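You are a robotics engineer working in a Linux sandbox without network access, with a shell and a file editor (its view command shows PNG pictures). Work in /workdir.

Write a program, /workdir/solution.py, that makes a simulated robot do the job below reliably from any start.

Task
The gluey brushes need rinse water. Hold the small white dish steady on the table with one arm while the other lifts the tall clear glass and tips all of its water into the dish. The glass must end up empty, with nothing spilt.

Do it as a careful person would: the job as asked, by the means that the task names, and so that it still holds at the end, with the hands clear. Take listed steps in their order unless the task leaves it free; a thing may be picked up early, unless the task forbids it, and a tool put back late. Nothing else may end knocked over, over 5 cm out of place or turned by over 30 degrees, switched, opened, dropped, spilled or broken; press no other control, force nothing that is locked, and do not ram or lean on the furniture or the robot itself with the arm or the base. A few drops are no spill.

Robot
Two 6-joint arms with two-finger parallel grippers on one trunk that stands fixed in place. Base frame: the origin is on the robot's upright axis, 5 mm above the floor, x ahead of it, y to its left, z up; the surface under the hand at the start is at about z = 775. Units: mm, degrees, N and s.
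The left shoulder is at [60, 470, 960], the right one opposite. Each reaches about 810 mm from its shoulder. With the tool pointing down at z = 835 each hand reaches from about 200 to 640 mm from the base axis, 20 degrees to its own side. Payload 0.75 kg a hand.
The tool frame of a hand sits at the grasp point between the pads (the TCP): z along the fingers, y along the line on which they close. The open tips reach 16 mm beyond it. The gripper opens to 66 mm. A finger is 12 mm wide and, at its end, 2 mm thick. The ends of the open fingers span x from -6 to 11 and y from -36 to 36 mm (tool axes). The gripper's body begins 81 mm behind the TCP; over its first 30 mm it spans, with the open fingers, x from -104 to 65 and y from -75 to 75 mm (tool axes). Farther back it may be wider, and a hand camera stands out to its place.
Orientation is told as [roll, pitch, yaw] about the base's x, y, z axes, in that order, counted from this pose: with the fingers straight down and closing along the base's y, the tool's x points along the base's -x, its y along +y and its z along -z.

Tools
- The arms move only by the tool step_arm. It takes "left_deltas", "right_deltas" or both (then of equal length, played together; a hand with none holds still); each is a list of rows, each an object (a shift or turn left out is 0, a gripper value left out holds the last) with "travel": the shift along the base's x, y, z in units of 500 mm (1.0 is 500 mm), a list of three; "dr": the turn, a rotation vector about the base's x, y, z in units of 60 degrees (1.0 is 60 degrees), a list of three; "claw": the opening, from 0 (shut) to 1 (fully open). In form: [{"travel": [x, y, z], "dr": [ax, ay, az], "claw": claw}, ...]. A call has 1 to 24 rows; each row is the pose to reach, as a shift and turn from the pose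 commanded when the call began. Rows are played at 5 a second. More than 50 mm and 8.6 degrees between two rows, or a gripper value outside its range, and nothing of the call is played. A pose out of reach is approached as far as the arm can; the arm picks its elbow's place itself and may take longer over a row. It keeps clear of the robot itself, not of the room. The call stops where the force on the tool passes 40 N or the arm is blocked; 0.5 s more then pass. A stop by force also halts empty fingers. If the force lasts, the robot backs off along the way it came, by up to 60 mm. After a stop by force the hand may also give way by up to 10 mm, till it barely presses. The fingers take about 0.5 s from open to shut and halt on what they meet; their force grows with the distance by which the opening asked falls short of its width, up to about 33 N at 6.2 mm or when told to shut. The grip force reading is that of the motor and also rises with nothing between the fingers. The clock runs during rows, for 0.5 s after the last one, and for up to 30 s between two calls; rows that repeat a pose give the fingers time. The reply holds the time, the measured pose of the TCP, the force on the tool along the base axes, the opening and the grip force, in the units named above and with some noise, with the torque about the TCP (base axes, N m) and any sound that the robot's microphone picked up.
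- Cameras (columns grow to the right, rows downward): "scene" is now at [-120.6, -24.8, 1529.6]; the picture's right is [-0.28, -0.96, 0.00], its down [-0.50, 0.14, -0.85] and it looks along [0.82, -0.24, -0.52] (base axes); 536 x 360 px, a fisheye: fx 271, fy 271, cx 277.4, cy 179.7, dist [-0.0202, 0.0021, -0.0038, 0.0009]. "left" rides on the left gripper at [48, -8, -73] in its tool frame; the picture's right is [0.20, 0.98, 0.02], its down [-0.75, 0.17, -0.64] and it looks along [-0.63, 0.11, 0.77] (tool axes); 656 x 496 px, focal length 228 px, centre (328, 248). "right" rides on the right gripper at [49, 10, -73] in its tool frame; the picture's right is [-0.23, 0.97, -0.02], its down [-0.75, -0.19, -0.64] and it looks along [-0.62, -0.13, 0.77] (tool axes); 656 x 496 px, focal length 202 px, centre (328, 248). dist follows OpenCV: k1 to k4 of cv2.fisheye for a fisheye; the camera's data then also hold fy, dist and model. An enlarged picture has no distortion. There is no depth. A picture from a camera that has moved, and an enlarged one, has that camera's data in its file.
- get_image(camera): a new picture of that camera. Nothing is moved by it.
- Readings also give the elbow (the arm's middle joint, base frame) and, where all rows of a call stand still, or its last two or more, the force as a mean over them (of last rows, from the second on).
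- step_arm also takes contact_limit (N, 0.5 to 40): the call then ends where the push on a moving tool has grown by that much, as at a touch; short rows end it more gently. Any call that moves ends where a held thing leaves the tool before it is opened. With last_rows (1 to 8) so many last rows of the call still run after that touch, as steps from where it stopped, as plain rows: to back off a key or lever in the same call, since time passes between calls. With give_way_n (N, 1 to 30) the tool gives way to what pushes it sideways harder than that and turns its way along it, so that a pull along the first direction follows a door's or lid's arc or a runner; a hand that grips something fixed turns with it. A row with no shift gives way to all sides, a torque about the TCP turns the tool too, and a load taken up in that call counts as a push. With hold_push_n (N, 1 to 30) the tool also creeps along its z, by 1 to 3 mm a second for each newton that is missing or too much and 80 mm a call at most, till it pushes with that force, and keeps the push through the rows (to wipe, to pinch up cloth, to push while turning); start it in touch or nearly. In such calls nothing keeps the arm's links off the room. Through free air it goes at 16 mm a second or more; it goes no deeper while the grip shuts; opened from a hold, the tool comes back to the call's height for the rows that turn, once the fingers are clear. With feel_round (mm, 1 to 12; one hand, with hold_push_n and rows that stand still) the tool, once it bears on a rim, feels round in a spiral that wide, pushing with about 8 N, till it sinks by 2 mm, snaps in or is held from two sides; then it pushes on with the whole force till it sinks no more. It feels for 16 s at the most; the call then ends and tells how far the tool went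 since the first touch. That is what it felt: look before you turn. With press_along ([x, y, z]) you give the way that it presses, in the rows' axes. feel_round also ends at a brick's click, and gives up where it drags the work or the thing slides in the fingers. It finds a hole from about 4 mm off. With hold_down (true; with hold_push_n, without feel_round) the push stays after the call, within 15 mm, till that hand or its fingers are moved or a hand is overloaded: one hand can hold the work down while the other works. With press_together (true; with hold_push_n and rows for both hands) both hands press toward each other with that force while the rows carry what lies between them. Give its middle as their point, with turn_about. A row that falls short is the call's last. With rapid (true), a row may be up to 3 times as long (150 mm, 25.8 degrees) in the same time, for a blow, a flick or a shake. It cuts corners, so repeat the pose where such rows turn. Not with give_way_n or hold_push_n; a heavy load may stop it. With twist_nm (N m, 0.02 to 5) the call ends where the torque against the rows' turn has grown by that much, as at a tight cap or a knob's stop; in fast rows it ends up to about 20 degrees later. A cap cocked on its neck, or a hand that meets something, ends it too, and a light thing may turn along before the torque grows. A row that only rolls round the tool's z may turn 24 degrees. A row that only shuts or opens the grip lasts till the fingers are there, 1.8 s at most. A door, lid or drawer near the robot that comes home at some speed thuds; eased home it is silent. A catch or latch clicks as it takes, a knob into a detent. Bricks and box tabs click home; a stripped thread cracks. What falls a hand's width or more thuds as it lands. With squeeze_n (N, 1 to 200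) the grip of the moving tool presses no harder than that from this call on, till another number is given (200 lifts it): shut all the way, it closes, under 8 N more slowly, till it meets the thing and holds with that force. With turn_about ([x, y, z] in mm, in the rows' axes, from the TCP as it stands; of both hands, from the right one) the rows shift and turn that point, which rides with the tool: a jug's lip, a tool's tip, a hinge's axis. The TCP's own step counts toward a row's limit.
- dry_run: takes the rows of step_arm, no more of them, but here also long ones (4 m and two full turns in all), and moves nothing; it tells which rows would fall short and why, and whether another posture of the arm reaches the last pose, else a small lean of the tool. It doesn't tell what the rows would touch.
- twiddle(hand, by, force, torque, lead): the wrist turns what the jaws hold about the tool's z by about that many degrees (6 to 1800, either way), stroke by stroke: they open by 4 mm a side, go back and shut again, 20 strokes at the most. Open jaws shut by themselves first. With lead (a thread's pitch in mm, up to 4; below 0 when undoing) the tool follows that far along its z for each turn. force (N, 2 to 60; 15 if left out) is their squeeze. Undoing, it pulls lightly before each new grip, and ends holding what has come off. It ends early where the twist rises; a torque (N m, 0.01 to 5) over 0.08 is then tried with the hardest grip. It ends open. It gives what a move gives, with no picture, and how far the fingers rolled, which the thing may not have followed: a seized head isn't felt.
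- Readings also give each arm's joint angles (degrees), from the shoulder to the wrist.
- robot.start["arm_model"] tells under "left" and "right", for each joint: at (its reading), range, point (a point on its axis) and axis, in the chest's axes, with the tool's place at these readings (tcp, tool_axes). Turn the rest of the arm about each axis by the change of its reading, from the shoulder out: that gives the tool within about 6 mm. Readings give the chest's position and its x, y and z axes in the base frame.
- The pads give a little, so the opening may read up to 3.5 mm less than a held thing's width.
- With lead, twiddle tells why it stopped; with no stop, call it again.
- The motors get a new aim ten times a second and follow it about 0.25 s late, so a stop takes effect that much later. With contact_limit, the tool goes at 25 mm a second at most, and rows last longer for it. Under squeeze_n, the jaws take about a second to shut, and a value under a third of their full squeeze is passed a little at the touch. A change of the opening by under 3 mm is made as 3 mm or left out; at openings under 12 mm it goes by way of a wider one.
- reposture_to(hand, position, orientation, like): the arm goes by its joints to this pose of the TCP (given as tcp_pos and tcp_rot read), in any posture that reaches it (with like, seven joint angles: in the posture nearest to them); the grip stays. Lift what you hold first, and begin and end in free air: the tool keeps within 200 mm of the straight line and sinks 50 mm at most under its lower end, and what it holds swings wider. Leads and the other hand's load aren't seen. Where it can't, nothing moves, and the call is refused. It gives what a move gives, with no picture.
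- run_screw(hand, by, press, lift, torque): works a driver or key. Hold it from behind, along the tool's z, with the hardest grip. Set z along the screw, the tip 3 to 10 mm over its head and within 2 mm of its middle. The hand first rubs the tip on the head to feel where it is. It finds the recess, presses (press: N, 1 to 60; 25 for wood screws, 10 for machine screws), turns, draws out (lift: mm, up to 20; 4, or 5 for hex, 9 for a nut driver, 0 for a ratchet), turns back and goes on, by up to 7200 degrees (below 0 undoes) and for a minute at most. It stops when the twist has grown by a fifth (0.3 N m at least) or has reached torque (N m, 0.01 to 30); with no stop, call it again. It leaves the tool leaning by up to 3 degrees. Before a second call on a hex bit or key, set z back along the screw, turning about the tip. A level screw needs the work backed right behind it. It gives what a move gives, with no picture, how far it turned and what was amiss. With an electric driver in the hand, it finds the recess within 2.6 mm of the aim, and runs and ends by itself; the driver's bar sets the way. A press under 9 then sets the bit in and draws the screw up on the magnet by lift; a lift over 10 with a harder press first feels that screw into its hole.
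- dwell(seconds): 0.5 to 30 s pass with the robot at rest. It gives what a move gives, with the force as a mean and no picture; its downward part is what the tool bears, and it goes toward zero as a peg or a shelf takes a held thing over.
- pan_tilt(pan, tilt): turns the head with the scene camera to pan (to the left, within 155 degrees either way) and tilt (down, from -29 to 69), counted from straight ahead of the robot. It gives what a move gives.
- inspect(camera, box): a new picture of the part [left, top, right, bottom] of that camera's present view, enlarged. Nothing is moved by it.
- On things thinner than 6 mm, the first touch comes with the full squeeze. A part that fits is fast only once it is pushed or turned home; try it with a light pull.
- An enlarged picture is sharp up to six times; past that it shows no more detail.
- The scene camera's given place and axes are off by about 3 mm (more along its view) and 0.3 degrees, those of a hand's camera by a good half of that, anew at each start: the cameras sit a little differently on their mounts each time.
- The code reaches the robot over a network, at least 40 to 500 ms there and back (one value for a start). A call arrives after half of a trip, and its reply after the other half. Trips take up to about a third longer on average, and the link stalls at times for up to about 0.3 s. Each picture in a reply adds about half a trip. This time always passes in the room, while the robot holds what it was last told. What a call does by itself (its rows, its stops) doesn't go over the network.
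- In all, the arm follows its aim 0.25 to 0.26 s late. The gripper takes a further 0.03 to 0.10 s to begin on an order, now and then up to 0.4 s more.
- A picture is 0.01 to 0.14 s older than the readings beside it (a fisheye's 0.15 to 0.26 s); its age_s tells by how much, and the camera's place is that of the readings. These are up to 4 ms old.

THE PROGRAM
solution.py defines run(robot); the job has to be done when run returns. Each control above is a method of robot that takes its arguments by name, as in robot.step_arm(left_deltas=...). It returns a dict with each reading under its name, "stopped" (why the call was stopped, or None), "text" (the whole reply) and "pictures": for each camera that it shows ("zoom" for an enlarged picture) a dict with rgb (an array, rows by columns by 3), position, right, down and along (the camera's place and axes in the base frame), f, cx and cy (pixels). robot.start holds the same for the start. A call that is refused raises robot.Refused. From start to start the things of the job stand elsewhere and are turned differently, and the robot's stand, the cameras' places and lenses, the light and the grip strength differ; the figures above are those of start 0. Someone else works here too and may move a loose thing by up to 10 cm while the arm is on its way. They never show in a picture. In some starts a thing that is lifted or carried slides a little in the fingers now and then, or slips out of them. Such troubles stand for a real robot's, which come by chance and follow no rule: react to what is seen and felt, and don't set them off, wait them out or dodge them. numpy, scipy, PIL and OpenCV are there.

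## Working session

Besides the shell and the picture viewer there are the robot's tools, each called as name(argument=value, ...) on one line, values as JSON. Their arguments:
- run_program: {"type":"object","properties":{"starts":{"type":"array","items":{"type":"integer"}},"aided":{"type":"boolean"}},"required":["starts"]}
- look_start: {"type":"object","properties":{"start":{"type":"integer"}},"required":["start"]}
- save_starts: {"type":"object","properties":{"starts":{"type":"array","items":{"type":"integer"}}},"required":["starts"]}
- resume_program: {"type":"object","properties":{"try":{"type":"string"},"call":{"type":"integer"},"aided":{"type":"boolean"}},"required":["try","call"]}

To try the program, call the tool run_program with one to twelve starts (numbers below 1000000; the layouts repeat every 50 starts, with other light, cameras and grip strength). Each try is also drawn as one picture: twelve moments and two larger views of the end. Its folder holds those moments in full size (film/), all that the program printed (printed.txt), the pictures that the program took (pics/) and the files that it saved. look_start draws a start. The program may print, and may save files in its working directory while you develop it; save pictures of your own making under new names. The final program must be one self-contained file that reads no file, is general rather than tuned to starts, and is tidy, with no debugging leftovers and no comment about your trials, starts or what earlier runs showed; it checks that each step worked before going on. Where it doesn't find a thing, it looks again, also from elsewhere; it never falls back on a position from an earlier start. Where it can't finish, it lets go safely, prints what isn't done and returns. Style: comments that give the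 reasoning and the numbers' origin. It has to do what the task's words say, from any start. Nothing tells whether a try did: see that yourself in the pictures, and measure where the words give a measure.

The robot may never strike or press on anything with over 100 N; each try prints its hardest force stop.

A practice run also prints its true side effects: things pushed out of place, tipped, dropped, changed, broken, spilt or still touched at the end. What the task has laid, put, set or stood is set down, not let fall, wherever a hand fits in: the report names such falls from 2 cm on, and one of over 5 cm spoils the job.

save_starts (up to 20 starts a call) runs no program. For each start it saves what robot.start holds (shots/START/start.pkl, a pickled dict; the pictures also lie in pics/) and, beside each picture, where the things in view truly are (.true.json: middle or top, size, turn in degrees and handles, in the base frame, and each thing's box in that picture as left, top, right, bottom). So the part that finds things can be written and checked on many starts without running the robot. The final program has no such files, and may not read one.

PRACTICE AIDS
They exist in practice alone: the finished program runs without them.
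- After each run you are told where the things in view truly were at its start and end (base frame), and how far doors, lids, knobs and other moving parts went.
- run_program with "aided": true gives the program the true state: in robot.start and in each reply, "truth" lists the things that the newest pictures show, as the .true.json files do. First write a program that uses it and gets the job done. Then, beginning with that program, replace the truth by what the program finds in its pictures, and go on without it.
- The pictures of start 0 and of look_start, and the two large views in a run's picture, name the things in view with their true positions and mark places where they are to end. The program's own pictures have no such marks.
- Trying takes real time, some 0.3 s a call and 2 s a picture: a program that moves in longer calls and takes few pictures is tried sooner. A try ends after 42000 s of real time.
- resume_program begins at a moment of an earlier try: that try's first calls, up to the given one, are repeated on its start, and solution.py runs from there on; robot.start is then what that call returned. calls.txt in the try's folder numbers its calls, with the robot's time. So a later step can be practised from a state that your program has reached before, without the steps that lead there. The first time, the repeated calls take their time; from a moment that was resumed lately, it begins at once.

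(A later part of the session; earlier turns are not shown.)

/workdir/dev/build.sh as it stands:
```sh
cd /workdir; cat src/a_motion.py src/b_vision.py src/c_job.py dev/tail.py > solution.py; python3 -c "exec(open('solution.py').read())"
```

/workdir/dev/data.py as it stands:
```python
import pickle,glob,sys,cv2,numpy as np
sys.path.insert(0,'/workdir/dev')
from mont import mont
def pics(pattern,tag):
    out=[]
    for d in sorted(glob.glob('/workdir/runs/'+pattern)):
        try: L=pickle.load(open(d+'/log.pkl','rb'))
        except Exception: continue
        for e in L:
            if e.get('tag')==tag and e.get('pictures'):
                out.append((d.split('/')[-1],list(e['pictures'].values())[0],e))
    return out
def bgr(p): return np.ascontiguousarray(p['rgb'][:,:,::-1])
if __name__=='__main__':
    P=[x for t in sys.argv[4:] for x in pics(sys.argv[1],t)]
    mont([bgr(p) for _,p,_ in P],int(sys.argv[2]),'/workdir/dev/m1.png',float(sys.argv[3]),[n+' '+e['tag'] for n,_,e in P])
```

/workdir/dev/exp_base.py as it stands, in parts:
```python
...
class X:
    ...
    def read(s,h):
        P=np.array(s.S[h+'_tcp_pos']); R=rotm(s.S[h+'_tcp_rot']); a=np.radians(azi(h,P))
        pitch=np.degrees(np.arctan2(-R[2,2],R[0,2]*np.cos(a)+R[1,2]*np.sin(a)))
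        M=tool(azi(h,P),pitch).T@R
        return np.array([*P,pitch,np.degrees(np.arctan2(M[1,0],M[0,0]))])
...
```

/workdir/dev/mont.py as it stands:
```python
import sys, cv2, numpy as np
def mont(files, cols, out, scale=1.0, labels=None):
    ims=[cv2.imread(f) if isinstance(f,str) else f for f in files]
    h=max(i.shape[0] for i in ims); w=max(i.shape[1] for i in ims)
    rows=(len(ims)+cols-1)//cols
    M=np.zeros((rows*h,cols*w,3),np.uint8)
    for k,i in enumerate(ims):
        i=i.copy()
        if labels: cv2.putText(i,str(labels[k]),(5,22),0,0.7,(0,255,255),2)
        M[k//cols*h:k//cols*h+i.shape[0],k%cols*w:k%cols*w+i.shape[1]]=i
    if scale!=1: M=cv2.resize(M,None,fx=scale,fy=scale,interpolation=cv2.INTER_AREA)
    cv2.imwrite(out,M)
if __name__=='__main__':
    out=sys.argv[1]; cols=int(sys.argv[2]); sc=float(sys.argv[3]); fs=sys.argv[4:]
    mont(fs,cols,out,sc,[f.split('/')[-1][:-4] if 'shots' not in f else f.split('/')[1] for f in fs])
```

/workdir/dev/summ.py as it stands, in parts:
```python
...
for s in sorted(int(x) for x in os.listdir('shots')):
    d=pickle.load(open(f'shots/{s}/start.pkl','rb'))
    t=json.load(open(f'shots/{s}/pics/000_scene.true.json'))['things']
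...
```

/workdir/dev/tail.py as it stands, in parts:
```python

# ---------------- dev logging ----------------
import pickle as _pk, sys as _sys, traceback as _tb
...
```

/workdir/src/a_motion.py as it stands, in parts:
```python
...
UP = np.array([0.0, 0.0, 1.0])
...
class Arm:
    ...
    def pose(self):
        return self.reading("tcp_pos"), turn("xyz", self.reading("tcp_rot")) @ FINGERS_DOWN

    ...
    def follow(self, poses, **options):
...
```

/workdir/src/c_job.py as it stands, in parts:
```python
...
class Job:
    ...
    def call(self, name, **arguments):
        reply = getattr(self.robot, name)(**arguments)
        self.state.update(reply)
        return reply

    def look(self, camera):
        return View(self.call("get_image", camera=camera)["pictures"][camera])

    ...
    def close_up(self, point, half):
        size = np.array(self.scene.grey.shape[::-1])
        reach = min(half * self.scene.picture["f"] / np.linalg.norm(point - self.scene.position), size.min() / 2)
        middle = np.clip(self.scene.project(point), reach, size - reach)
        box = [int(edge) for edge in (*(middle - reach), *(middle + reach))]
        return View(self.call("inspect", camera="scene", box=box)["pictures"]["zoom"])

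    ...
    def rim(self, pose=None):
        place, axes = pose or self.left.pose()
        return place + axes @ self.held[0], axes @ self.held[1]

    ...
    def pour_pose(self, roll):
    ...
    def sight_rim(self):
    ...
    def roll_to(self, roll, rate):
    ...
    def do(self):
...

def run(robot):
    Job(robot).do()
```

```bash
cd /workdir && cat > dev/res.py <<'E'
"""res.py RUN N 'code' : build solution.py that restores the Job after call N of RUN and executes code with j=Job"""
import sys,pickle,os,textwrap,numpy as np
run,N,code=sys.argv[1],int(sys.argv[2]),sys.argv[3]
if os.path.exists(code): code=open(code).read()
code='\n'.join(sys.argv[4:]+[code])
cache=f'/workdir/runs/{run}/state{N}.txt'
if not os.path.exists(cache):
    src=open(f'/workdir/runs/{run}/solution.py').read().split('# ---------------- dev logging')[0]
    G={}; exec(src,G)
    L=[e for e in pickle.load(open(f'/workdir/runs/{run}/log.pkl','rb')) if 'n' in e]
    class Stop(BaseException): pass
    class Fake:
        class Refused(Exception): pass
        start=dict(L[0].get('start') or pickle.load(open('/workdir/shots/'+run.split('start')[1]+'/start.pkl','rb'))); i=0
        def __getattr__(s,name):
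            def f(**k):
                if s.i>=N: raise Stop
                e=L[s.i]; s.i+=1; assert e['call']==name,(e['call'],name,s.i)
                return dict(e['state'],pictures=e['pictures'],text=e['text'],stopped=e['stopped'])
            return f
    j=G['Job'](Fake())
    try: j.do()
    except Stop: pass
    S={k:v for k,v in vars(j).items() if k not in('robot','state','left','right','scene')}
    A={s:{k:v for k,v in vars(getattr(j,s)).items() if k!='rig'} for s in('left','right')}
    np.set_printoptions(precision=10,threshold=100000)
    open(cache,'w').write(repr((S,A)))
body=''.join(open('/workdir/src/'+f).read() for f in('a_motion.py','b_vision.py','c_job.py'))
body+=f'''

def run(robot):
    from numpy import array
    S,A={open(cache).read()}
    j=Job(robot); vars(j).update(S); vars(j.left).update(A['left']); vars(j.right).update(A['right'])
    j.scene=j.look('scene')
{textwrap.indent(code,'    ')}
'''+open('/workdir/dev/tail.py').read()
compile(body,'x','exec'); open('/workdir/solution.py','w').write(body)
E
cat > dev/e1.py <<'E'
j.roll=min(np.arange(40,100,.1),key=lambda r:np.linalg.norm(j.pour_pose(r)[1]-j.left.pose()[1]))
tilt,miss=j.sight_rim()
def snap(n):
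    for _ in range(n):
        top,axis=j.rim(); j.close_up(top+j.offset-20*UP-20*axis,65)
j.roll_to(j.roll+74-tilt,5); snap(2); tilt,miss=j.sight_rim()
j.roll_to(j.roll+79-tilt,3); snap(3); j.call('dwell',seconds=5); snap(2);  j.call('dwell',seconds=10); snap(1)
tilt,miss=j.sight_rim()
j.roll_to(j.roll+87-tilt,10); snap(4)
j.roll_to(j.roll+8,10); snap(3)
j.close_up(j.dish,150)
E
python3 dev/res.py 010_start0 46 dev/e1.py
```

```text
(no output)
```

resume_program(try="010_start0", call=46, aided=true)

```text
start 0: the program ran to its end; ended at 105 s after 26 calls; force stops 0; side effects: jar of brushes tipped; flake dish is still touched; jar of brushes is still touched; picture: runs/011_start0/film.png
truly, at the start (base frame, mm): tall glass middle [410.0, 122.0, 850.0], turned -63.0 degrees; small dish middle [373.0, -145.0, 790.0], turned 79.0 degrees; soft mop brush middle [528.0, -324.0, 783.0], turned -170.0 degrees; heart stamp middle [595.0, -290.0, 799.0], turned -149.0 degrees; jar lid middle [660.0, -193.0, 798.0], turned -65.0 degrees
truly, at the end (base frame, mm): tall glass middle [461.0, -116.0, 856.0], turned -65.0 degrees; small dish middle [377.0, -144.0, 790.0], turned 77.0 degrees; jar lid middle [660.0, -193.0, 798.0], turned -65.0 degrees; heart stamp middle [595.0, -290.0, 799.0], turned -149.0 degrees; empty jar middle [660.0, -193.0, 788.0], turned -65.0 degrees; soft mop brush middle [528.0, -324.0, 783.0], turned -170.0 degrees; dial middle [710.0, -1.0, 823.0], turned to 0.0 degrees (shut 0.0, open 355.0); kitchen timer middle [710.0, -1.0, 792.0], turned -61.0 degrees; jar lid middle [742.0, -140.0, 802.0], turned -32.0 degrees; jar lid middle [742.0, -88.0, 802.0], turned -57.0 degrees; star stamp middle [709.0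, -266.0, 799.0], turned -40.0 degrees; ring stamp middle [645.0, -355.0, 799.0], turned -20.0 degrees; kitchen scale middle [614.0, 141.0, 784.0], turned -84.0 degrees; wooden jar tray middle [769.0, -140.0, 784.0], turned -90.0 degrees; jar lid middle [796.0, -140.0, 802.0], turned -107.0 degrees; jar lid middle [796.0, -88.0, 802.0], turned -132.0 degrees
truly, parts that move: dial turns from 0 (shut) to 355 (open) degrees: 0 at the start, 0 to 0 on the way, 0 at the end
```

```bash
cd /workdir && cat > dev/seq.py <<'E'
import sys; sys.path.insert(0,'/workdir/dev')
from data import *
# seq.py pattern tagsubstr cols scale [slice]
P=[]
for d in sorted(glob.glob('/workdir/runs/'+sys.argv[1])):
    E=[e for e in pickle.load(open(d+'/log.pkl','rb')) if e.get('pictures') and any(f in e['tag'] for f in sys.argv[2].split(','))]
    if len(sys.argv)>5: E=eval('E['+sys.argv[5]+']')
    P+=[(d.split('/')[-1].replace('start',''),list(e['pictures'].values())[0],e) for e in E]
mont([bgr(p) for _,p,_ in P],int(sys.argv[3]),'/workdir/dev/m1.png',float(sys.argv[4]),[n+f" {e['state']['time']:.1f}s t{e['T'].get('tall glass',{}).get('tilt','')}" for n,_,e in P])
E
python3 dev/seq.py '011*' snap 4 0.7
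```

```text
(no output)
```

View /workdir/dev/m1.png

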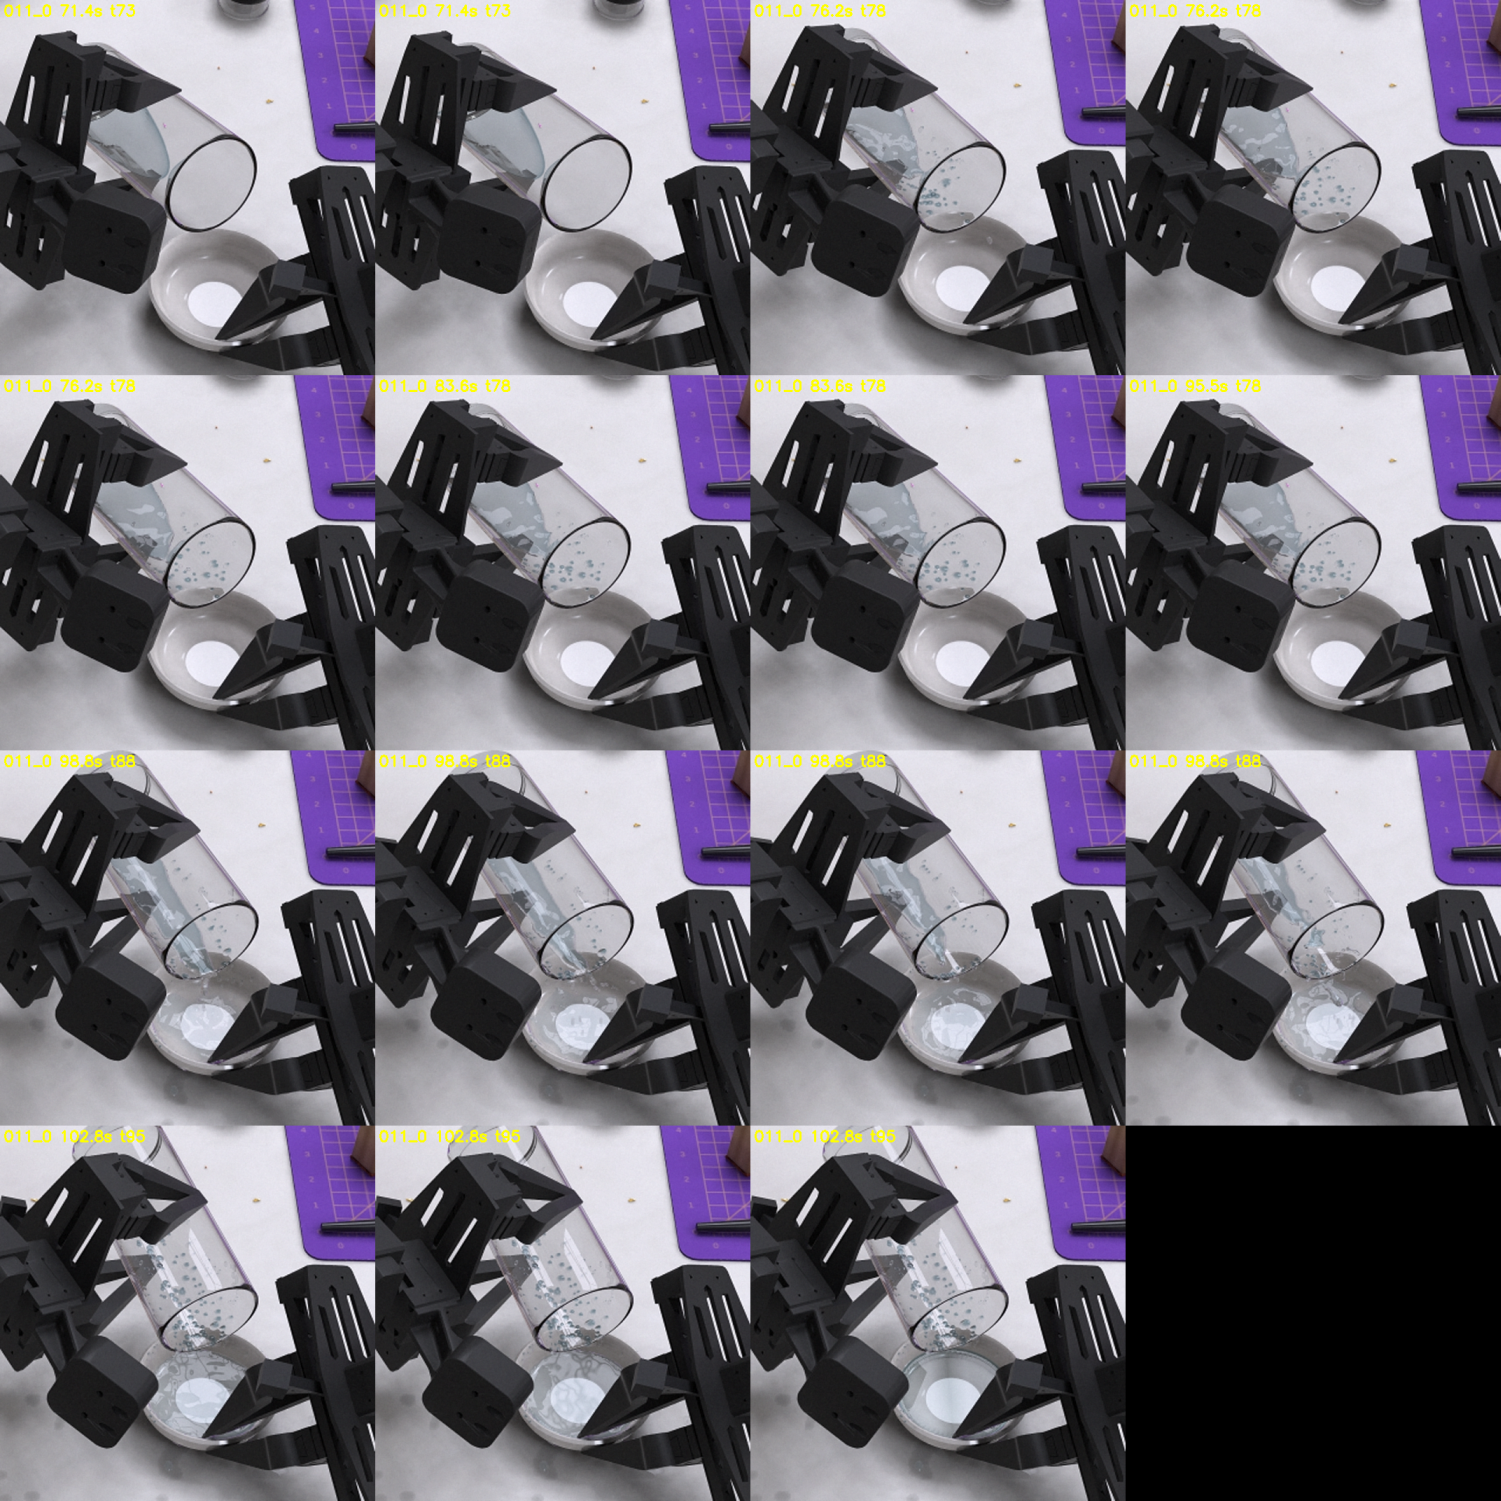

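```bash
cd /workdir && cat > dev/e2.py <<'E'
globals().update(G)
j.roll=min(np.arange(40,100,.1),key=lambda r:np.linalg.norm(j.pour_pose(r)[1]-j.left.pose()[1]))
def wet():
    j.close_up(j.dish-29*UP,170); j.look('right')
def snap():
    top,axis=j.rim(); j.close_up(top+j.offset-20*UP-20*axis,65)
tilt,miss=j.sight_rim()
j.roll_to(j.roll+73-tilt,5); tilt,miss=j.sight_rim(); r0=j.roll
wet()
t=np.arange(.2,T[-1]+.01,.2)
rolls=r0-tilt+np.interp(t,[0]+T,[tilt]+A)
j.left.follow([j.pour_pose(r) for r in rolls]); j.roll=rolls[-1]
j.call('dwell',seconds=2); snap()
j.roll_to(r0,20); wet(); snap()
E
sed -i 's/S,A={open/_S,_A={open/; s/update(S); vars(j.left).update(A\[/update(_S); vars(j.left).update(_A[/; s/vars(j.right).update(A\[/vars(j.right).update(_A[/' dev/res.py
python3 dev/res.py 010_start0 46 dev/e2.py 'G={};T=[3.2];A=[105]'
```

```text
(no output)
```

resume_program(try="010_start0", call=46, aided=true)

```text
start 0: the program ran to its end; ended at 85 s after 13 calls; force stops 0; side effects: jar of brushes tipped; flake dish is still touched; jar of brushes is still touched; picture: runs/012_start0/film.png
truly, at the start (base frame, mm): tall glass middle [410.0, 122.0, 850.0], turned -63.0 degrees; small dish middle [373.0, -145.0, 790.0], turned 79.0 degrees; soft mop brush middle [528.0, -324.0, 783.0], turned -170.0 degrees; heart stamp middle [595.0, -290.0, 799.0], turned -149.0 degrees; jar lid middle [660.0, -193.0, 798.0], turned -65.0 degrees
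truly, at the end (base frame, mm): tall glass middle [463.0, -101.0, 849.0], turned -80.0 degrees; small dish middle [377.0, -144.0, 790.0], turned 77.0 degrees; jar lid middle [660.0, -193.0, 798.0], turned -65.0 degrees; empty jar middle [660.0, -193.0, 788.0], turned -65.0 degrees; heart stamp middle [595.0, -290.0, 799.0], turned -149.0 degrees; soft mop brush middle [528.0, -324.0, 783.0], turned -170.0 degrees; dial middle [710.0, -1.0, 823.0], turned to 0.0 degrees (shut 0.0, open 355.0); kitchen timer middle [710.0, -1.0, 792.0], turned -61.0 degrees; jar lid middle [742.0, -88.0, 802.0], turned -57.0 degrees; jar lid middle [742.0, -140.0, 802.0], turned -32.0 degrees; kitchen scale middle [614.0, 141.0, 784.0], turned -84.0 degrees; star stamp middle [709.0, -266.0, 799.0], turned -40.0 degrees; ring stamp middle [645.0, -355.0, 799.0], turned -20.0 degrees; wooden jar tray middle [769.0, -140.0, 784.0], turned -90.0 degrees; jar lid middle [796.0, -88.0, 802.0], turned -132.0 degrees; jar lid middle [796.0, -140.0, 802.0], turned -107.0 degrees
truly, parts that move: dial turns from 0 (shut) to 355 (open) degrees: 0 at the start, 0 to 0 on the way, 0 at the end
```

```bash
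cd /workdir && python3 dev/res.py 010_start0 46 dev/e2.py 'G={};T=[1.6];A=[105]'
```

```text
(no output)
```

resume_program(try="010_start0", call=46, aided=true)

```text
start 0: the program ran to its end; ended at 84 s after 13 calls; force stops 0; side effects: jar of brushes tipped; flake dish is still touched; jar of brushes is still touched; picture: runs/013_start0/film.png
truly, at the start (base frame, mm): tall glass middle [410.0, 122.0, 850.0], turned -63.0 degrees; small dish middle [373.0, -145.0, 790.0], turned 79.0 degrees; soft mop brush middle [528.0, -324.0, 783.0], turned -170.0 degrees; heart stamp middle [595.0, -290.0, 799.0], turned -149.0 degrees; jar lid middle [660.0, -193.0, 798.0], turned -65.0 degrees
truly, at the end (base frame, mm): tall glass middle [462.0, -100.0, 849.0], turned -77.0 degrees; small dish middle [377.0, -144.0, 790.0], turned 77.0 degrees; jar lid middle [660.0, -193.0, 798.0], turned -65.0 degrees; empty jar middle [660.0, -193.0, 788.0], turned -65.0 degrees; heart stamp middle [595.0, -290.0, 799.0], turned -149.0 degrees; soft mop brush middle [528.0, -324.0, 783.0], turned -170.0 degrees; dial middle [710.0, -1.0, 823.0], turned to 0.0 degrees (shut 0.0, open 355.0); kitchen timer middle [710.0, -1.0, 792.0], turned -61.0 degrees; jar lid middle [742.0, -88.0, 802.0], turned -57.0 degrees; jar lid middle [742.0, -140.0, 802.0], turned -32.0 degrees; kitchen scale middle [614.0, 141.0, 784.0], turned -84.0 degrees; star stamp middle [709.0, -266.0, 799.0], turned -40.0 degrees; ring stamp middle [645.0, -355.0, 799.0], turned -20.0 degrees; wooden jar tray middle [769.0, -140.0, 784.0], turned -90.0 degrees; jar lid middle [796.0, -88.0, 802.0], turned -132.0 degrees; jar lid middle [796.0, -140.0, 802.0], turned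 -107.0 degrees
truly, parts that move: dial turns from 0 (shut) to 355 (open) degrees: 0 at the start, 0 to 0 on the way, 0 at the end
```

```bash
cd /workdir && python3 dev/res.py 010_start0 46 dev/e2.py 'G={};T=[1.0,1.4,3.4,4.6];A=[81,87,94,105]'
```

```text
(no output)
```

resume_program(try="010_start0", call=46, aided=true)

```text
start 0: the program ran to its end; ended at 86 s after 13 calls; force stops 0; side effects: jar of brushes tipped; flake dish is still touched; jar of brushes is still touched; picture: runs/014_start0/film.png
truly, at the start (base frame, mm): tall glass middle [410.0, 122.0, 850.0], turned -63.0 degrees; small dish middle [373.0, -145.0, 790.0], turned 79.0 degrees; soft mop brush middle [528.0, -324.0, 783.0], turned -170.0 degrees; heart stamp middle [595.0, -290.0, 799.0], turned -149.0 degrees; jar lid middle [660.0, -193.0, 798.0], turned -65.0 degrees
truly, at the end (base frame, mm): tall glass middle [464.0, -102.0, 845.0], turned -82.0 degrees; small dish middle [377.0, -144.0, 790.0], turned 77.0 degrees; jar lid middle [660.0, -193.0, 798.0], turned -65.0 degrees; empty jar middle [660.0, -193.0, 788.0], turned -65.0 degrees; heart stamp middle [595.0, -290.0, 799.0], turned -149.0 degrees; soft mop brush middle [528.0, -324.0, 783.0], turned -170.0 degrees; dial middle [710.0, -1.0, 823.0], turned to 0.0 degrees (shut 0.0, open 355.0); kitchen timer middle [710.0, -1.0, 792.0], turned -61.0 degrees; jar lid middle [742.0, -88.0, 802.0], turned -57.0 degrees; jar lid middle [742.0, -140.0, 802.0], turned -32.0 degrees; kitchen scale middle [614.0, 141.0, 784.0], turned -84.0 degrees; star stamp middle [709.0, -266.0, 799.0], turned -40.0 degrees; ring stamp middle [645.0, -355.0, 799.0], turned -20.0 degrees; wooden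 jar tray middle [769.0, -140.0, 784.0], turned -90.0 degrees; jar lid middle [796.0, -88.0, 802.0], turned -132.0 degrees; jar lid middle [796.0, -140.0, 802.0], turned -107.0 degrees
truly, parts that move: dial turns from 0 (shut) to 355 (open) degrees: 0 at the start, 0 to 0 on the way, 0 at the end
```

```bash
cd /workdir && python3 dev/seq.py '01[234]*' wet,snap 3 0.9 '2:5'
```

```text
(no output)
```

View /workdir/dev/m1.png

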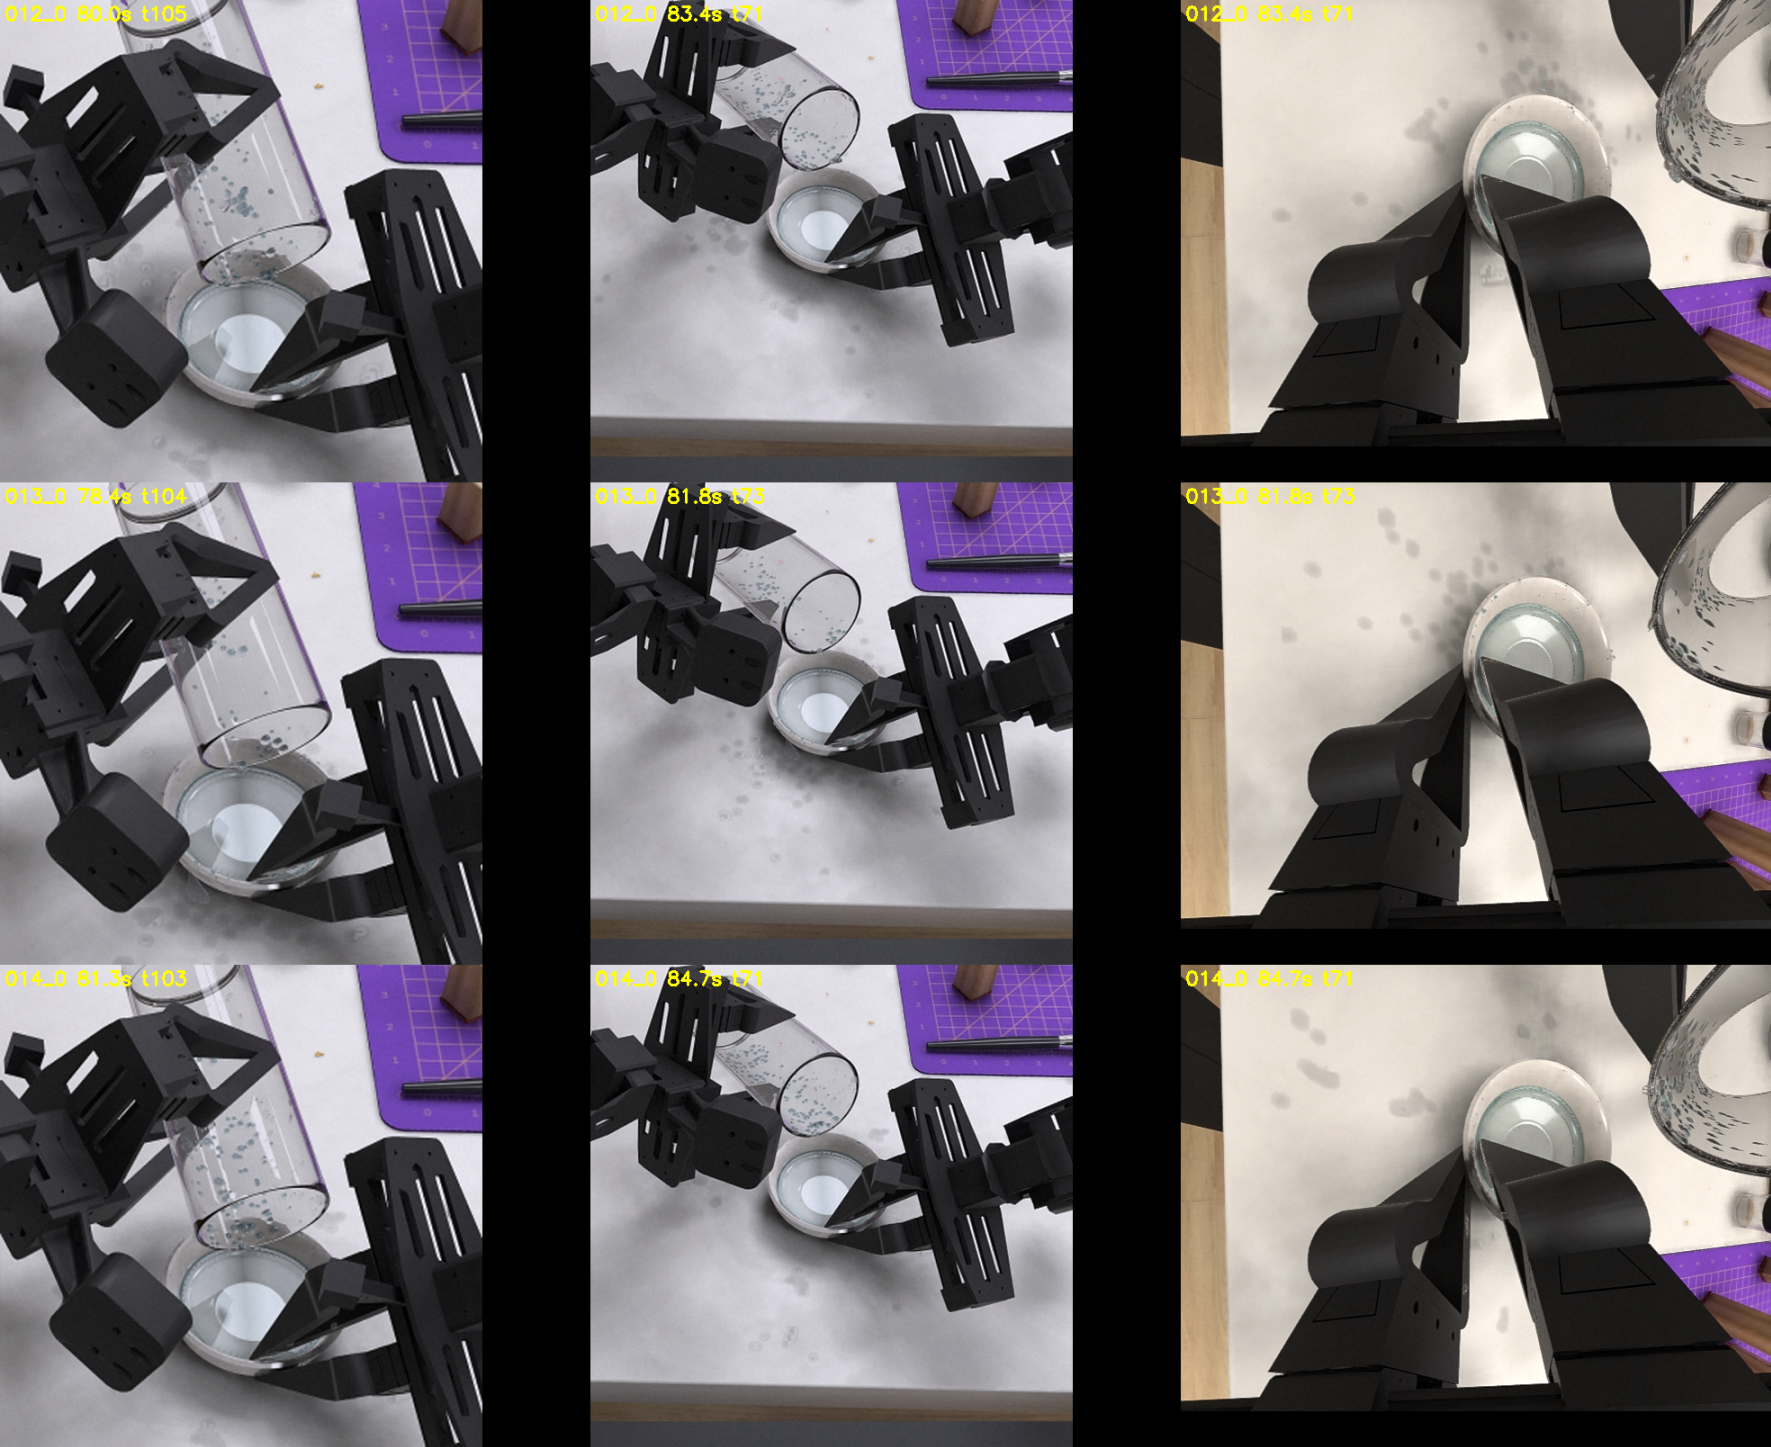

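```bash
cd /workdir && python3 dev/res.py 010_start0 46 dev/e2.py 'G=dict(LIP_SHORT=26);T=[1.0,1.4,3.4,4.6];A=[81,87,94,105]'
```

```text
(no output)
```

resume_program(try="010_start0", call=46, aided=true)

```text
start 0: the program ran to its end; ended at 86 s after 13 calls; force stops 0; side effects: jar of brushes tipped; flake dish is still touched; jar of brushes is still touched; picture: runs/015_start0/film.png
truly, at the start (base frame, mm): tall glass middle [410.0, 122.0, 850.0], turned -63.0 degrees; small dish middle [373.0, -145.0, 790.0], turned 79.0 degrees; soft mop brush middle [528.0, -324.0, 783.0], turned -170.0 degrees; heart stamp middle [595.0, -290.0, 799.0], turned -149.0 degrees; jar lid middle [660.0, -193.0, 798.0], turned -65.0 degrees
truly, at the end (base frame, mm): tall glass middle [471.0, -94.0, 847.0], turned -76.0 degrees; small dish middle [377.0, -144.0, 790.0], turned 77.0 degrees; jar lid middle [660.0, -193.0, 798.0], turned -65.0 degrees; empty jar middle [660.0, -193.0, 788.0], turned -65.0 degrees; heart stamp middle [595.0, -290.0, 799.0], turned -149.0 degrees; soft mop brush middle [528.0, -324.0, 783.0], turned -170.0 degrees; dial middle [710.0, -1.0, 823.0], turned to 0.0 degrees (shut 0.0, open 355.0); kitchen timer middle [710.0, -1.0, 792.0], turned -61.0 degrees; jar lid middle [742.0, -88.0, 802.0], turned -57.0 degrees; jar lid middle [742.0, -140.0, 802.0], turned -32.0 degrees; kitchen scale middle [614.0, 141.0, 784.0], turned -84.0 degrees; star stamp middle [709.0, -266.0, 799.0], turned -40.0 degrees; wooden jar tray middle [769.0, -140.0, 784.0], turned -90.0 degrees; ring stamp middle [645.0, -355.0, 799.0], turned -20.0 degrees; jar lid middle [796.0, -88.0, 802.0], turned -132.0 degrees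; jar lid middle [796.0, -140.0, 802.0], turned -107.0 degrees
truly, parts that move: dial turns from 0 (shut) to 355 (open) degrees: 0 at the start, 0 to 0 on the way, 0 at the end
```

```bash
cd /workdir && python3 dev/res.py 010_start0 46 dev/e2.py 'G=dict(LIP_SHORT=6);T=[1.0,1.4,3.4,4.6];A=[81,87,94,105]'
```

```text
(no output)
```

resume_program(try="010_start0", call=46, aided=true)

```text
start 0: the program ran to its end; ended at 86 s after 13 calls; force stops 0; side effects: jar of brushes tipped; flake dish is still touched; jar of brushes is still touched; picture: runs/016_start0/film.png
truly, at the start (base frame, mm): tall glass middle [410.0, 122.0, 850.0], turned -63.0 degrees; small dish middle [373.0, -145.0, 790.0], turned 79.0 degrees; soft mop brush middle [528.0, -324.0, 783.0], turned -170.0 degrees; heart stamp middle [595.0, -290.0, 799.0], turned -149.0 degrees; jar lid middle [660.0, -193.0, 798.0], turned -65.0 degrees
truly, at the end (base frame, mm): tall glass middle [455.0, -106.0, 849.0], turned -78.0 degrees; small dish middle [377.0, -144.0, 790.0], turned 77.0 degrees; jar lid middle [660.0, -193.0, 798.0], turned -65.0 degrees; empty jar middle [660.0, -193.0, 788.0], turned -65.0 degrees; heart stamp middle [595.0, -290.0, 799.0], turned -149.0 degrees; soft mop brush middle [528.0, -324.0, 783.0], turned -170.0 degrees; dial middle [710.0, -1.0, 823.0], turned to 0.0 degrees (shut 0.0, open 355.0); kitchen timer middle [710.0, -1.0, 792.0], turned -61.0 degrees; jar lid middle [742.0, -88.0, 802.0], turned -57.0 degrees; jar lid middle [742.0, -140.0, 802.0], turned -32.0 degrees; kitchen scale middle [614.0, 141.0, 784.0], turned -84.0 degrees; star stamp middle [709.0, -266.0, 799.0], turned -40.0 degrees; ring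 stamp middle [645.0, -355.0, 799.0], turned -20.0 degrees; wooden jar tray middle [769.0, -140.0, 784.0], turned -90.0 degrees; jar lid middle [796.0, -88.0, 802.0], turned -132.0 degrees; jar lid middle [796.0, -140.0, 802.0], turned -107.0 degrees
truly, parts that move: dial turns from 0 (shut) to 355 (open) degrees: 0 at the start, 0 to 0 on the way, 0 at the end
```

```bash
cd /workdir && python3 dev/res.py 010_start0 46 dev/e2.py 'G=dict(LIP_HEIGHT=35);T=[1.0,1.4,3.4,4.6,7];A=[81,87,94,105,130]'
```

```text
(no output)
```

resume_program(try="010_start0", call=46, aided=true)

```text
start 0: the program ran to its end; ended at 91 s after 14 calls; force stops 0; side effects: jar of brushes tipped; flake dish is still touched; jar of brushes is still touched; picture: runs/017_start0/film.png
truly, at the start (base frame, mm): tall glass middle [410.0, 122.0, 850.0], turned -63.0 degrees; small dish middle [373.0, -145.0, 790.0], turned 79.0 degrees; soft mop brush middle [528.0, -324.0, 783.0], turned -170.0 degrees; heart stamp middle [595.0, -290.0, 799.0], turned -149.0 degrees; jar lid middle [660.0, -193.0, 798.0], turned -65.0 degrees
truly, at the end (base frame, mm): tall glass middle [464.0, -101.0, 847.0], turned -77.0 degrees; small dish middle [377.0, -144.0, 790.0], turned 77.0 degrees; jar lid middle [660.0, -193.0, 798.0], turned -65.0 degrees; empty jar middle [660.0, -193.0, 788.0], turned -65.0 degrees; heart stamp middle [595.0, -290.0, 799.0], turned -149.0 degrees; soft mop brush middle [528.0, -324.0, 783.0], turned -170.0 degrees; dial middle [710.0, -1.0, 823.0], turned to 0.0 degrees (shut 0.0, open 355.0); kitchen timer middle [710.0, -1.0, 792.0], turned -61.0 degrees; jar lid middle [742.0, -88.0, 802.0], turned -57.0 degrees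; jar lid middle [742.0, -140.0, 802.0], turned -32.0 degrees; kitchen scale middle [614.0, 141.0, 784.0], turned -84.0 degrees; star stamp middle [709.0, -266.0, 799.0], turned -40.0 degrees; ring stamp middle [645.0, -355.0, 799.0], turned -20.0 degrees; wooden jar tray middle [769.0, -140.0, 784.0], turned -90.0 degrees; jar lid middle [796.0, -88.0, 802.0], turned -132.0 degrees; jar lid middle [796.0, -140.0, 802.0], turned -107.0 degrees
truly, parts that move: dial turns from 0 (shut) to 355 (open) degrees: 0 at the start, 0 to 0 on the way, 0 at the end
```

```bash
cd /workdir && python3 dev/seq.py '01[567]*' wet,snap 3 0.8 '2:5'
```

```text
(no output)
```

View /workdir/dev/m1.png

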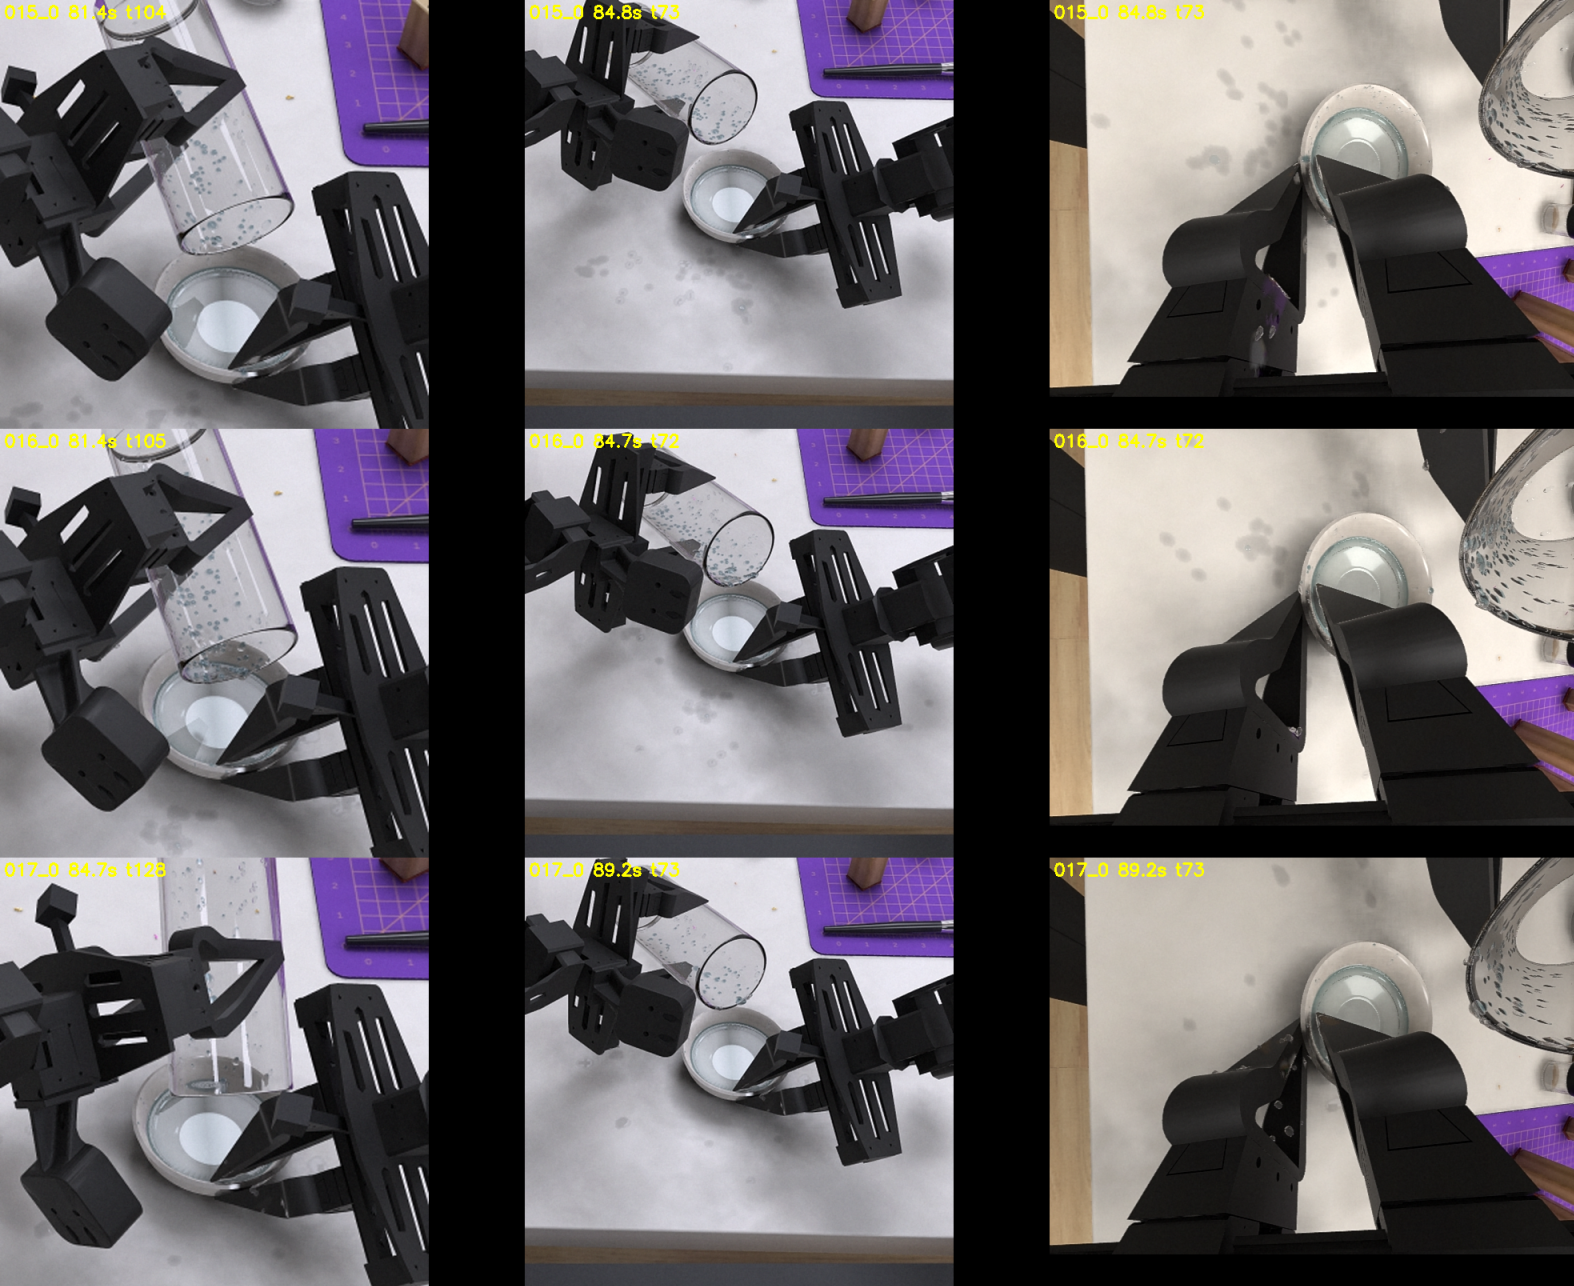

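```bash
cd /workdir && cat > solution.py <<'E'
def run(robot):
    robot.dwell(seconds=0.5)
E
cat dev/study.py | head -40; python3 - <<'E'
import json,glob,collections,numpy as np
D=collections.defaultdict(list)
for s in range(40):
    T={}
    for f in glob.glob(f'shots/{s}/pics/*.true.json'):
        d=json.load(open(f)); d=d if isinstance(d,list) else d['things']
        for t in d: T[(t['name'],tuple(t['centre']))]=t
    tz=[t['foot_top_z'][0] for t in T.values() if t['name']=='small dish'][0]
    for t in T.values(): D[t['name']].append(t['centre'][:2]+t['size'][:2]+[t['foot_top_z'][1]-tz])
for n,v in D.items():
    v=np.array(v); print(n,len(v),'x',v[:,0].min(),v[:,0].max(),'y',v[:,1].min(),v[:,1].max(),'size',v[:,2:4].mean(0).round(),'top',v[:,4].min(),v[:,4].max())
E
```

```text
exec(open('src/a_motion.py').read())
from scipy.spatial import cKDTree
np.set_printoptions(precision=0,suppress=True,linewidth=200)
L,R=Arm(None,'left'),Arm(None,'right')
def box(x,y,z,st=10):
    g=[np.linspace(a,b,int(np.ceil((b-a)/st))+1) for a,b in (x,y,z)]
    return np.stack(np.meshgrid(*g),-1).reshape(-1,3)
def hand(op):
    P=[box((-22,22),(-75,75),(-111,-81)),box((-104,-30),(-22,22),(-125,-81)),box((30,65),(-22,22),(-111,-70)),box((-28,28),(-28,28),(-230,-111))]
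    for z in np.linspace(16,-80,10):
        u=min(1,(16-z)/65)
        for s in (1,-1): P.append(box((-6-16*u,6+16*u),(op/2,op/2+2+30*u),(z,z))*[1,s,1])
    return np.vstack(P)
HL,HR=hand(60),hand(4)
B0=tool_axes(0,10); g=B0.T@UP; e1=B0.T@[1,0,0]; e2=B0.T@[0,1,0]
ang=np.linspace(0,6.283,24,endpoint=False); ring=32*(np.cos(ang)[:,None]*e1+np.sin(ang)[:,None]*e2)
GL=np.vstack([ring+g*h for h in np.linspace(-80,70,16)])
def pour(D,roll,H=93,short=18):
    az=azimuth(D-L.shoulder)
    for _ in range(5):
        A=tool_axes(az,10,max(roll,60)); a=A@g; d=unit(a*a[2]-UP)
        p=D-short*unit(a*[1,1,0])-70*a-31*d; p[2]=D[2]+H+max(0,70-roll)*0.25; az=azimuth(p-L.shoulder)
    return p,tool_axes(az,10,roll)
cam=np.array([-132,0,1500.])
import sys
for D in ([373,-145],[290,-250],[420,-190],[300,0],[406,71],[514,41],[560,-60],[560,120]):
    D=np.array(D+[780.]); ps=[pour(D,r) for r in (0,20,40,55,70,80,90,100,110)]
    th=cKDTree(np.vstack([p+HL@A.T for p,A in ps])); tg=cKDTree(np.vstack([p+GL@A.T for p,A in ps]))
    p,A=ps[4]; rim=p+(ring+70*g)@A.T
    print('D',D,'left',L.joints_for(*ps[6]))
    for al in (-160,-140,-120,-100,-80):
        out=''
        for tau in (-20,0,20,35,50):
            A=tool_axes(al+180,70,90)@turn('y',tau); P=D+43*heading(al)+30*UP; C=P+HR@A.T
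            j=R.joints_for(P,A); span=np.linalg.norm(P+40*UP-200*A[:,2]-R.shoulder); tr=cKDTree(C)
            vis=np.mean([tr.query(r+np.arange(0,400,6)[:,None]*unit(cam-r))[0].min()>7 for r in rim])
            out+=f' | t{tau:3d} h{th.query(C)[0].min():3.0f} g{tg.query(C)[0].min():3.0f} v{vis*9:1.0f} w{j[4]:3.0f} s{span:3.0f}'
        print(f'{al:5d}',out)Traceback (most recent call last):
  File "<stdin>", line 9, in <module>
KeyError: 'size'
```

resume_program(try="010_start0", call=64, aided=true)

```text
start 0: the program ran to its end; ended at 105 s after 1 calls; force stops 0; side effects: jar of brushes tipped; spilled 3 ml or g; flake dish is still touched; jar of brushes is still touched; something was spilt; picture: runs/018_start0/film.png
truly, at the start (base frame, mm): tall glass middle [410.0, 122.0, 850.0], turned -63.0 degrees; small dish middle [373.0, -145.0, 790.0], turned 79.0 degrees; soft mop brush middle [528.0, -324.0, 783.0], turned -170.0 degrees; heart stamp middle [595.0, -290.0, 799.0], turned -149.0 degrees; jar lid middle [660.0, -193.0, 798.0], turned -65.0 degrees
truly, at the end (base frame, mm): tall glass middle [448.0, -130.0, 878.0], turned -60.0 degrees; small dish middle [377.0, -144.0, 790.0], turned 77.0 degrees; heart stamp middle [595.0, -290.0, 799.0], turned -149.0 degrees; jar lid middle [660.0, -193.0, 798.0], turned -65.0 degrees; soft mop brush middle [528.0, -324.0, 783.0], turned -170.0 degrees; dial middle [710.0, -1.0, 823.0], turned to 0.0 degrees (shut 0.0, open 355.0); kitchen timer middle [710.0, -1.0, 792.0], turned -61.0 degrees; star stamp middle [709.0, -266.0, 799.0], turned -40.0 degrees; jar lid middle [742.0, -140.0, 802.0], turned -32.0 degrees; jar lid middle [742.0, -88.0, 802.0], turned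 -57.0 degrees; ring stamp middle [645.0, -355.0, 799.0], turned -20.0 degrees; kitchen scale middle [614.0, 141.0, 784.0], turned -84.0 degrees; wooden jar tray middle [769.0, -140.0, 784.0], turned -90.0 degrees; jar lid middle [796.0, -140.0, 802.0], turned -107.0 degrees; jar lid middle [796.0, -88.0, 802.0], turned -132.0 degrees; jar lid middle [796.0, -192.0, 802.0], turned -82.0 degrees
truly, parts that move: dial turns from 0 (shut) to 355 (open) degrees: 0 at the start, 0 to 0 on the way, 0 at the end
```

```bash
cd /workdir && cat > dev/things.py <<'E'
import json,glob,numpy as np
def things(s):
    T={}
    for f in glob.glob(f'/workdir/shots/{s}/pics/*.true.json'):
        d=json.load(open(f)); d=d if isinstance(d,list) else d['things']
        for t in d:
            if 'size' in t and 'centre' in t: T[(t['name'],tuple(t['centre']))]=t
    return list(T.values())
E
python3 - <<'E'
import sys,collections; sys.path.insert(0,'dev')
from things import *
D=collections.defaultdict(list)
for s in range(40):
    T=things(s)
    tz=[t['foot_top_z'][0] for t in T if t['name']=='small dish'][0]
    for t in T: D[t['name']].append(t['centre'][:2]+t['size'][:2]+[t['centre'][2]+t['size'][2]/2-tz])
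for n,v in D.items():
    v=np.array(v); print(n,len(v),'x',v[:,0].min(),v[:,0].max(),'y',v[:,1].min(),v[:,1].max(),'size',v[:,2:4].mean(0).round(),'top',v[:,4].min(),v[:,4].max())
import matplotlib; matplotlib.use('Agg')
E
```

```text
tall glass 40 x 246.0 527.0 y -14.0 298.0 size [64. 62.] top 150.0 150.0
small dish 40 x 292.0 514.0 y -267.0 71.0 size [90. 88.] top 28.5 29.5
soft mop brush 39 x 504.0 632.0 y -324.0 -99.0 size [15. 28.] top 89.5 102.0
heart stamp 23 x 580.0 714.0 y -336.0 -37.0 size [24. 24.] top 46.5 47.5
jar lid 21 x 614.0 698.0 y -465.0 70.0 size [42. 42.] top 14.5 32.5
ring stamp 20 x 558.0 682.0 y -380.0 -170.0 size [24. 24.] top 46.5 47.5
kitchen scale 16 x 581.0 672.0 y 143.0 334.0 size [170. 220.] top 18.0 18.0
kitchen timer 12 x 594.0 698.0 y 75.0 150.0 size [62. 62.] top 34.0 35.0
star stamp 2 x 675.0 686.0 y -230.0 -154.0 size [24. 24.] top 46.5 46.5
magenta flake jar 1 x 591.0 591.0 y -494.0 -494.0 size [39. 39.] top 30.5 30.5
pad lid 1 x 692.0 692.0 y -311.0 -311.0 size [35. 35.] top 21.0 21.0
mini stamp pad 1 x 692.0 692.0 y -311.0 -311.0 size [35. 35.] top 18.5 18.5
empty jar 1 x 654.0 654.0 y -54.0 -54.0 size [39. 39.] top 26.5 26.5Traceback (most recent call last):
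  File "<stdin>", line 10, in <module>
ModuleNotFoundError: No module named 'matplotlib'
```

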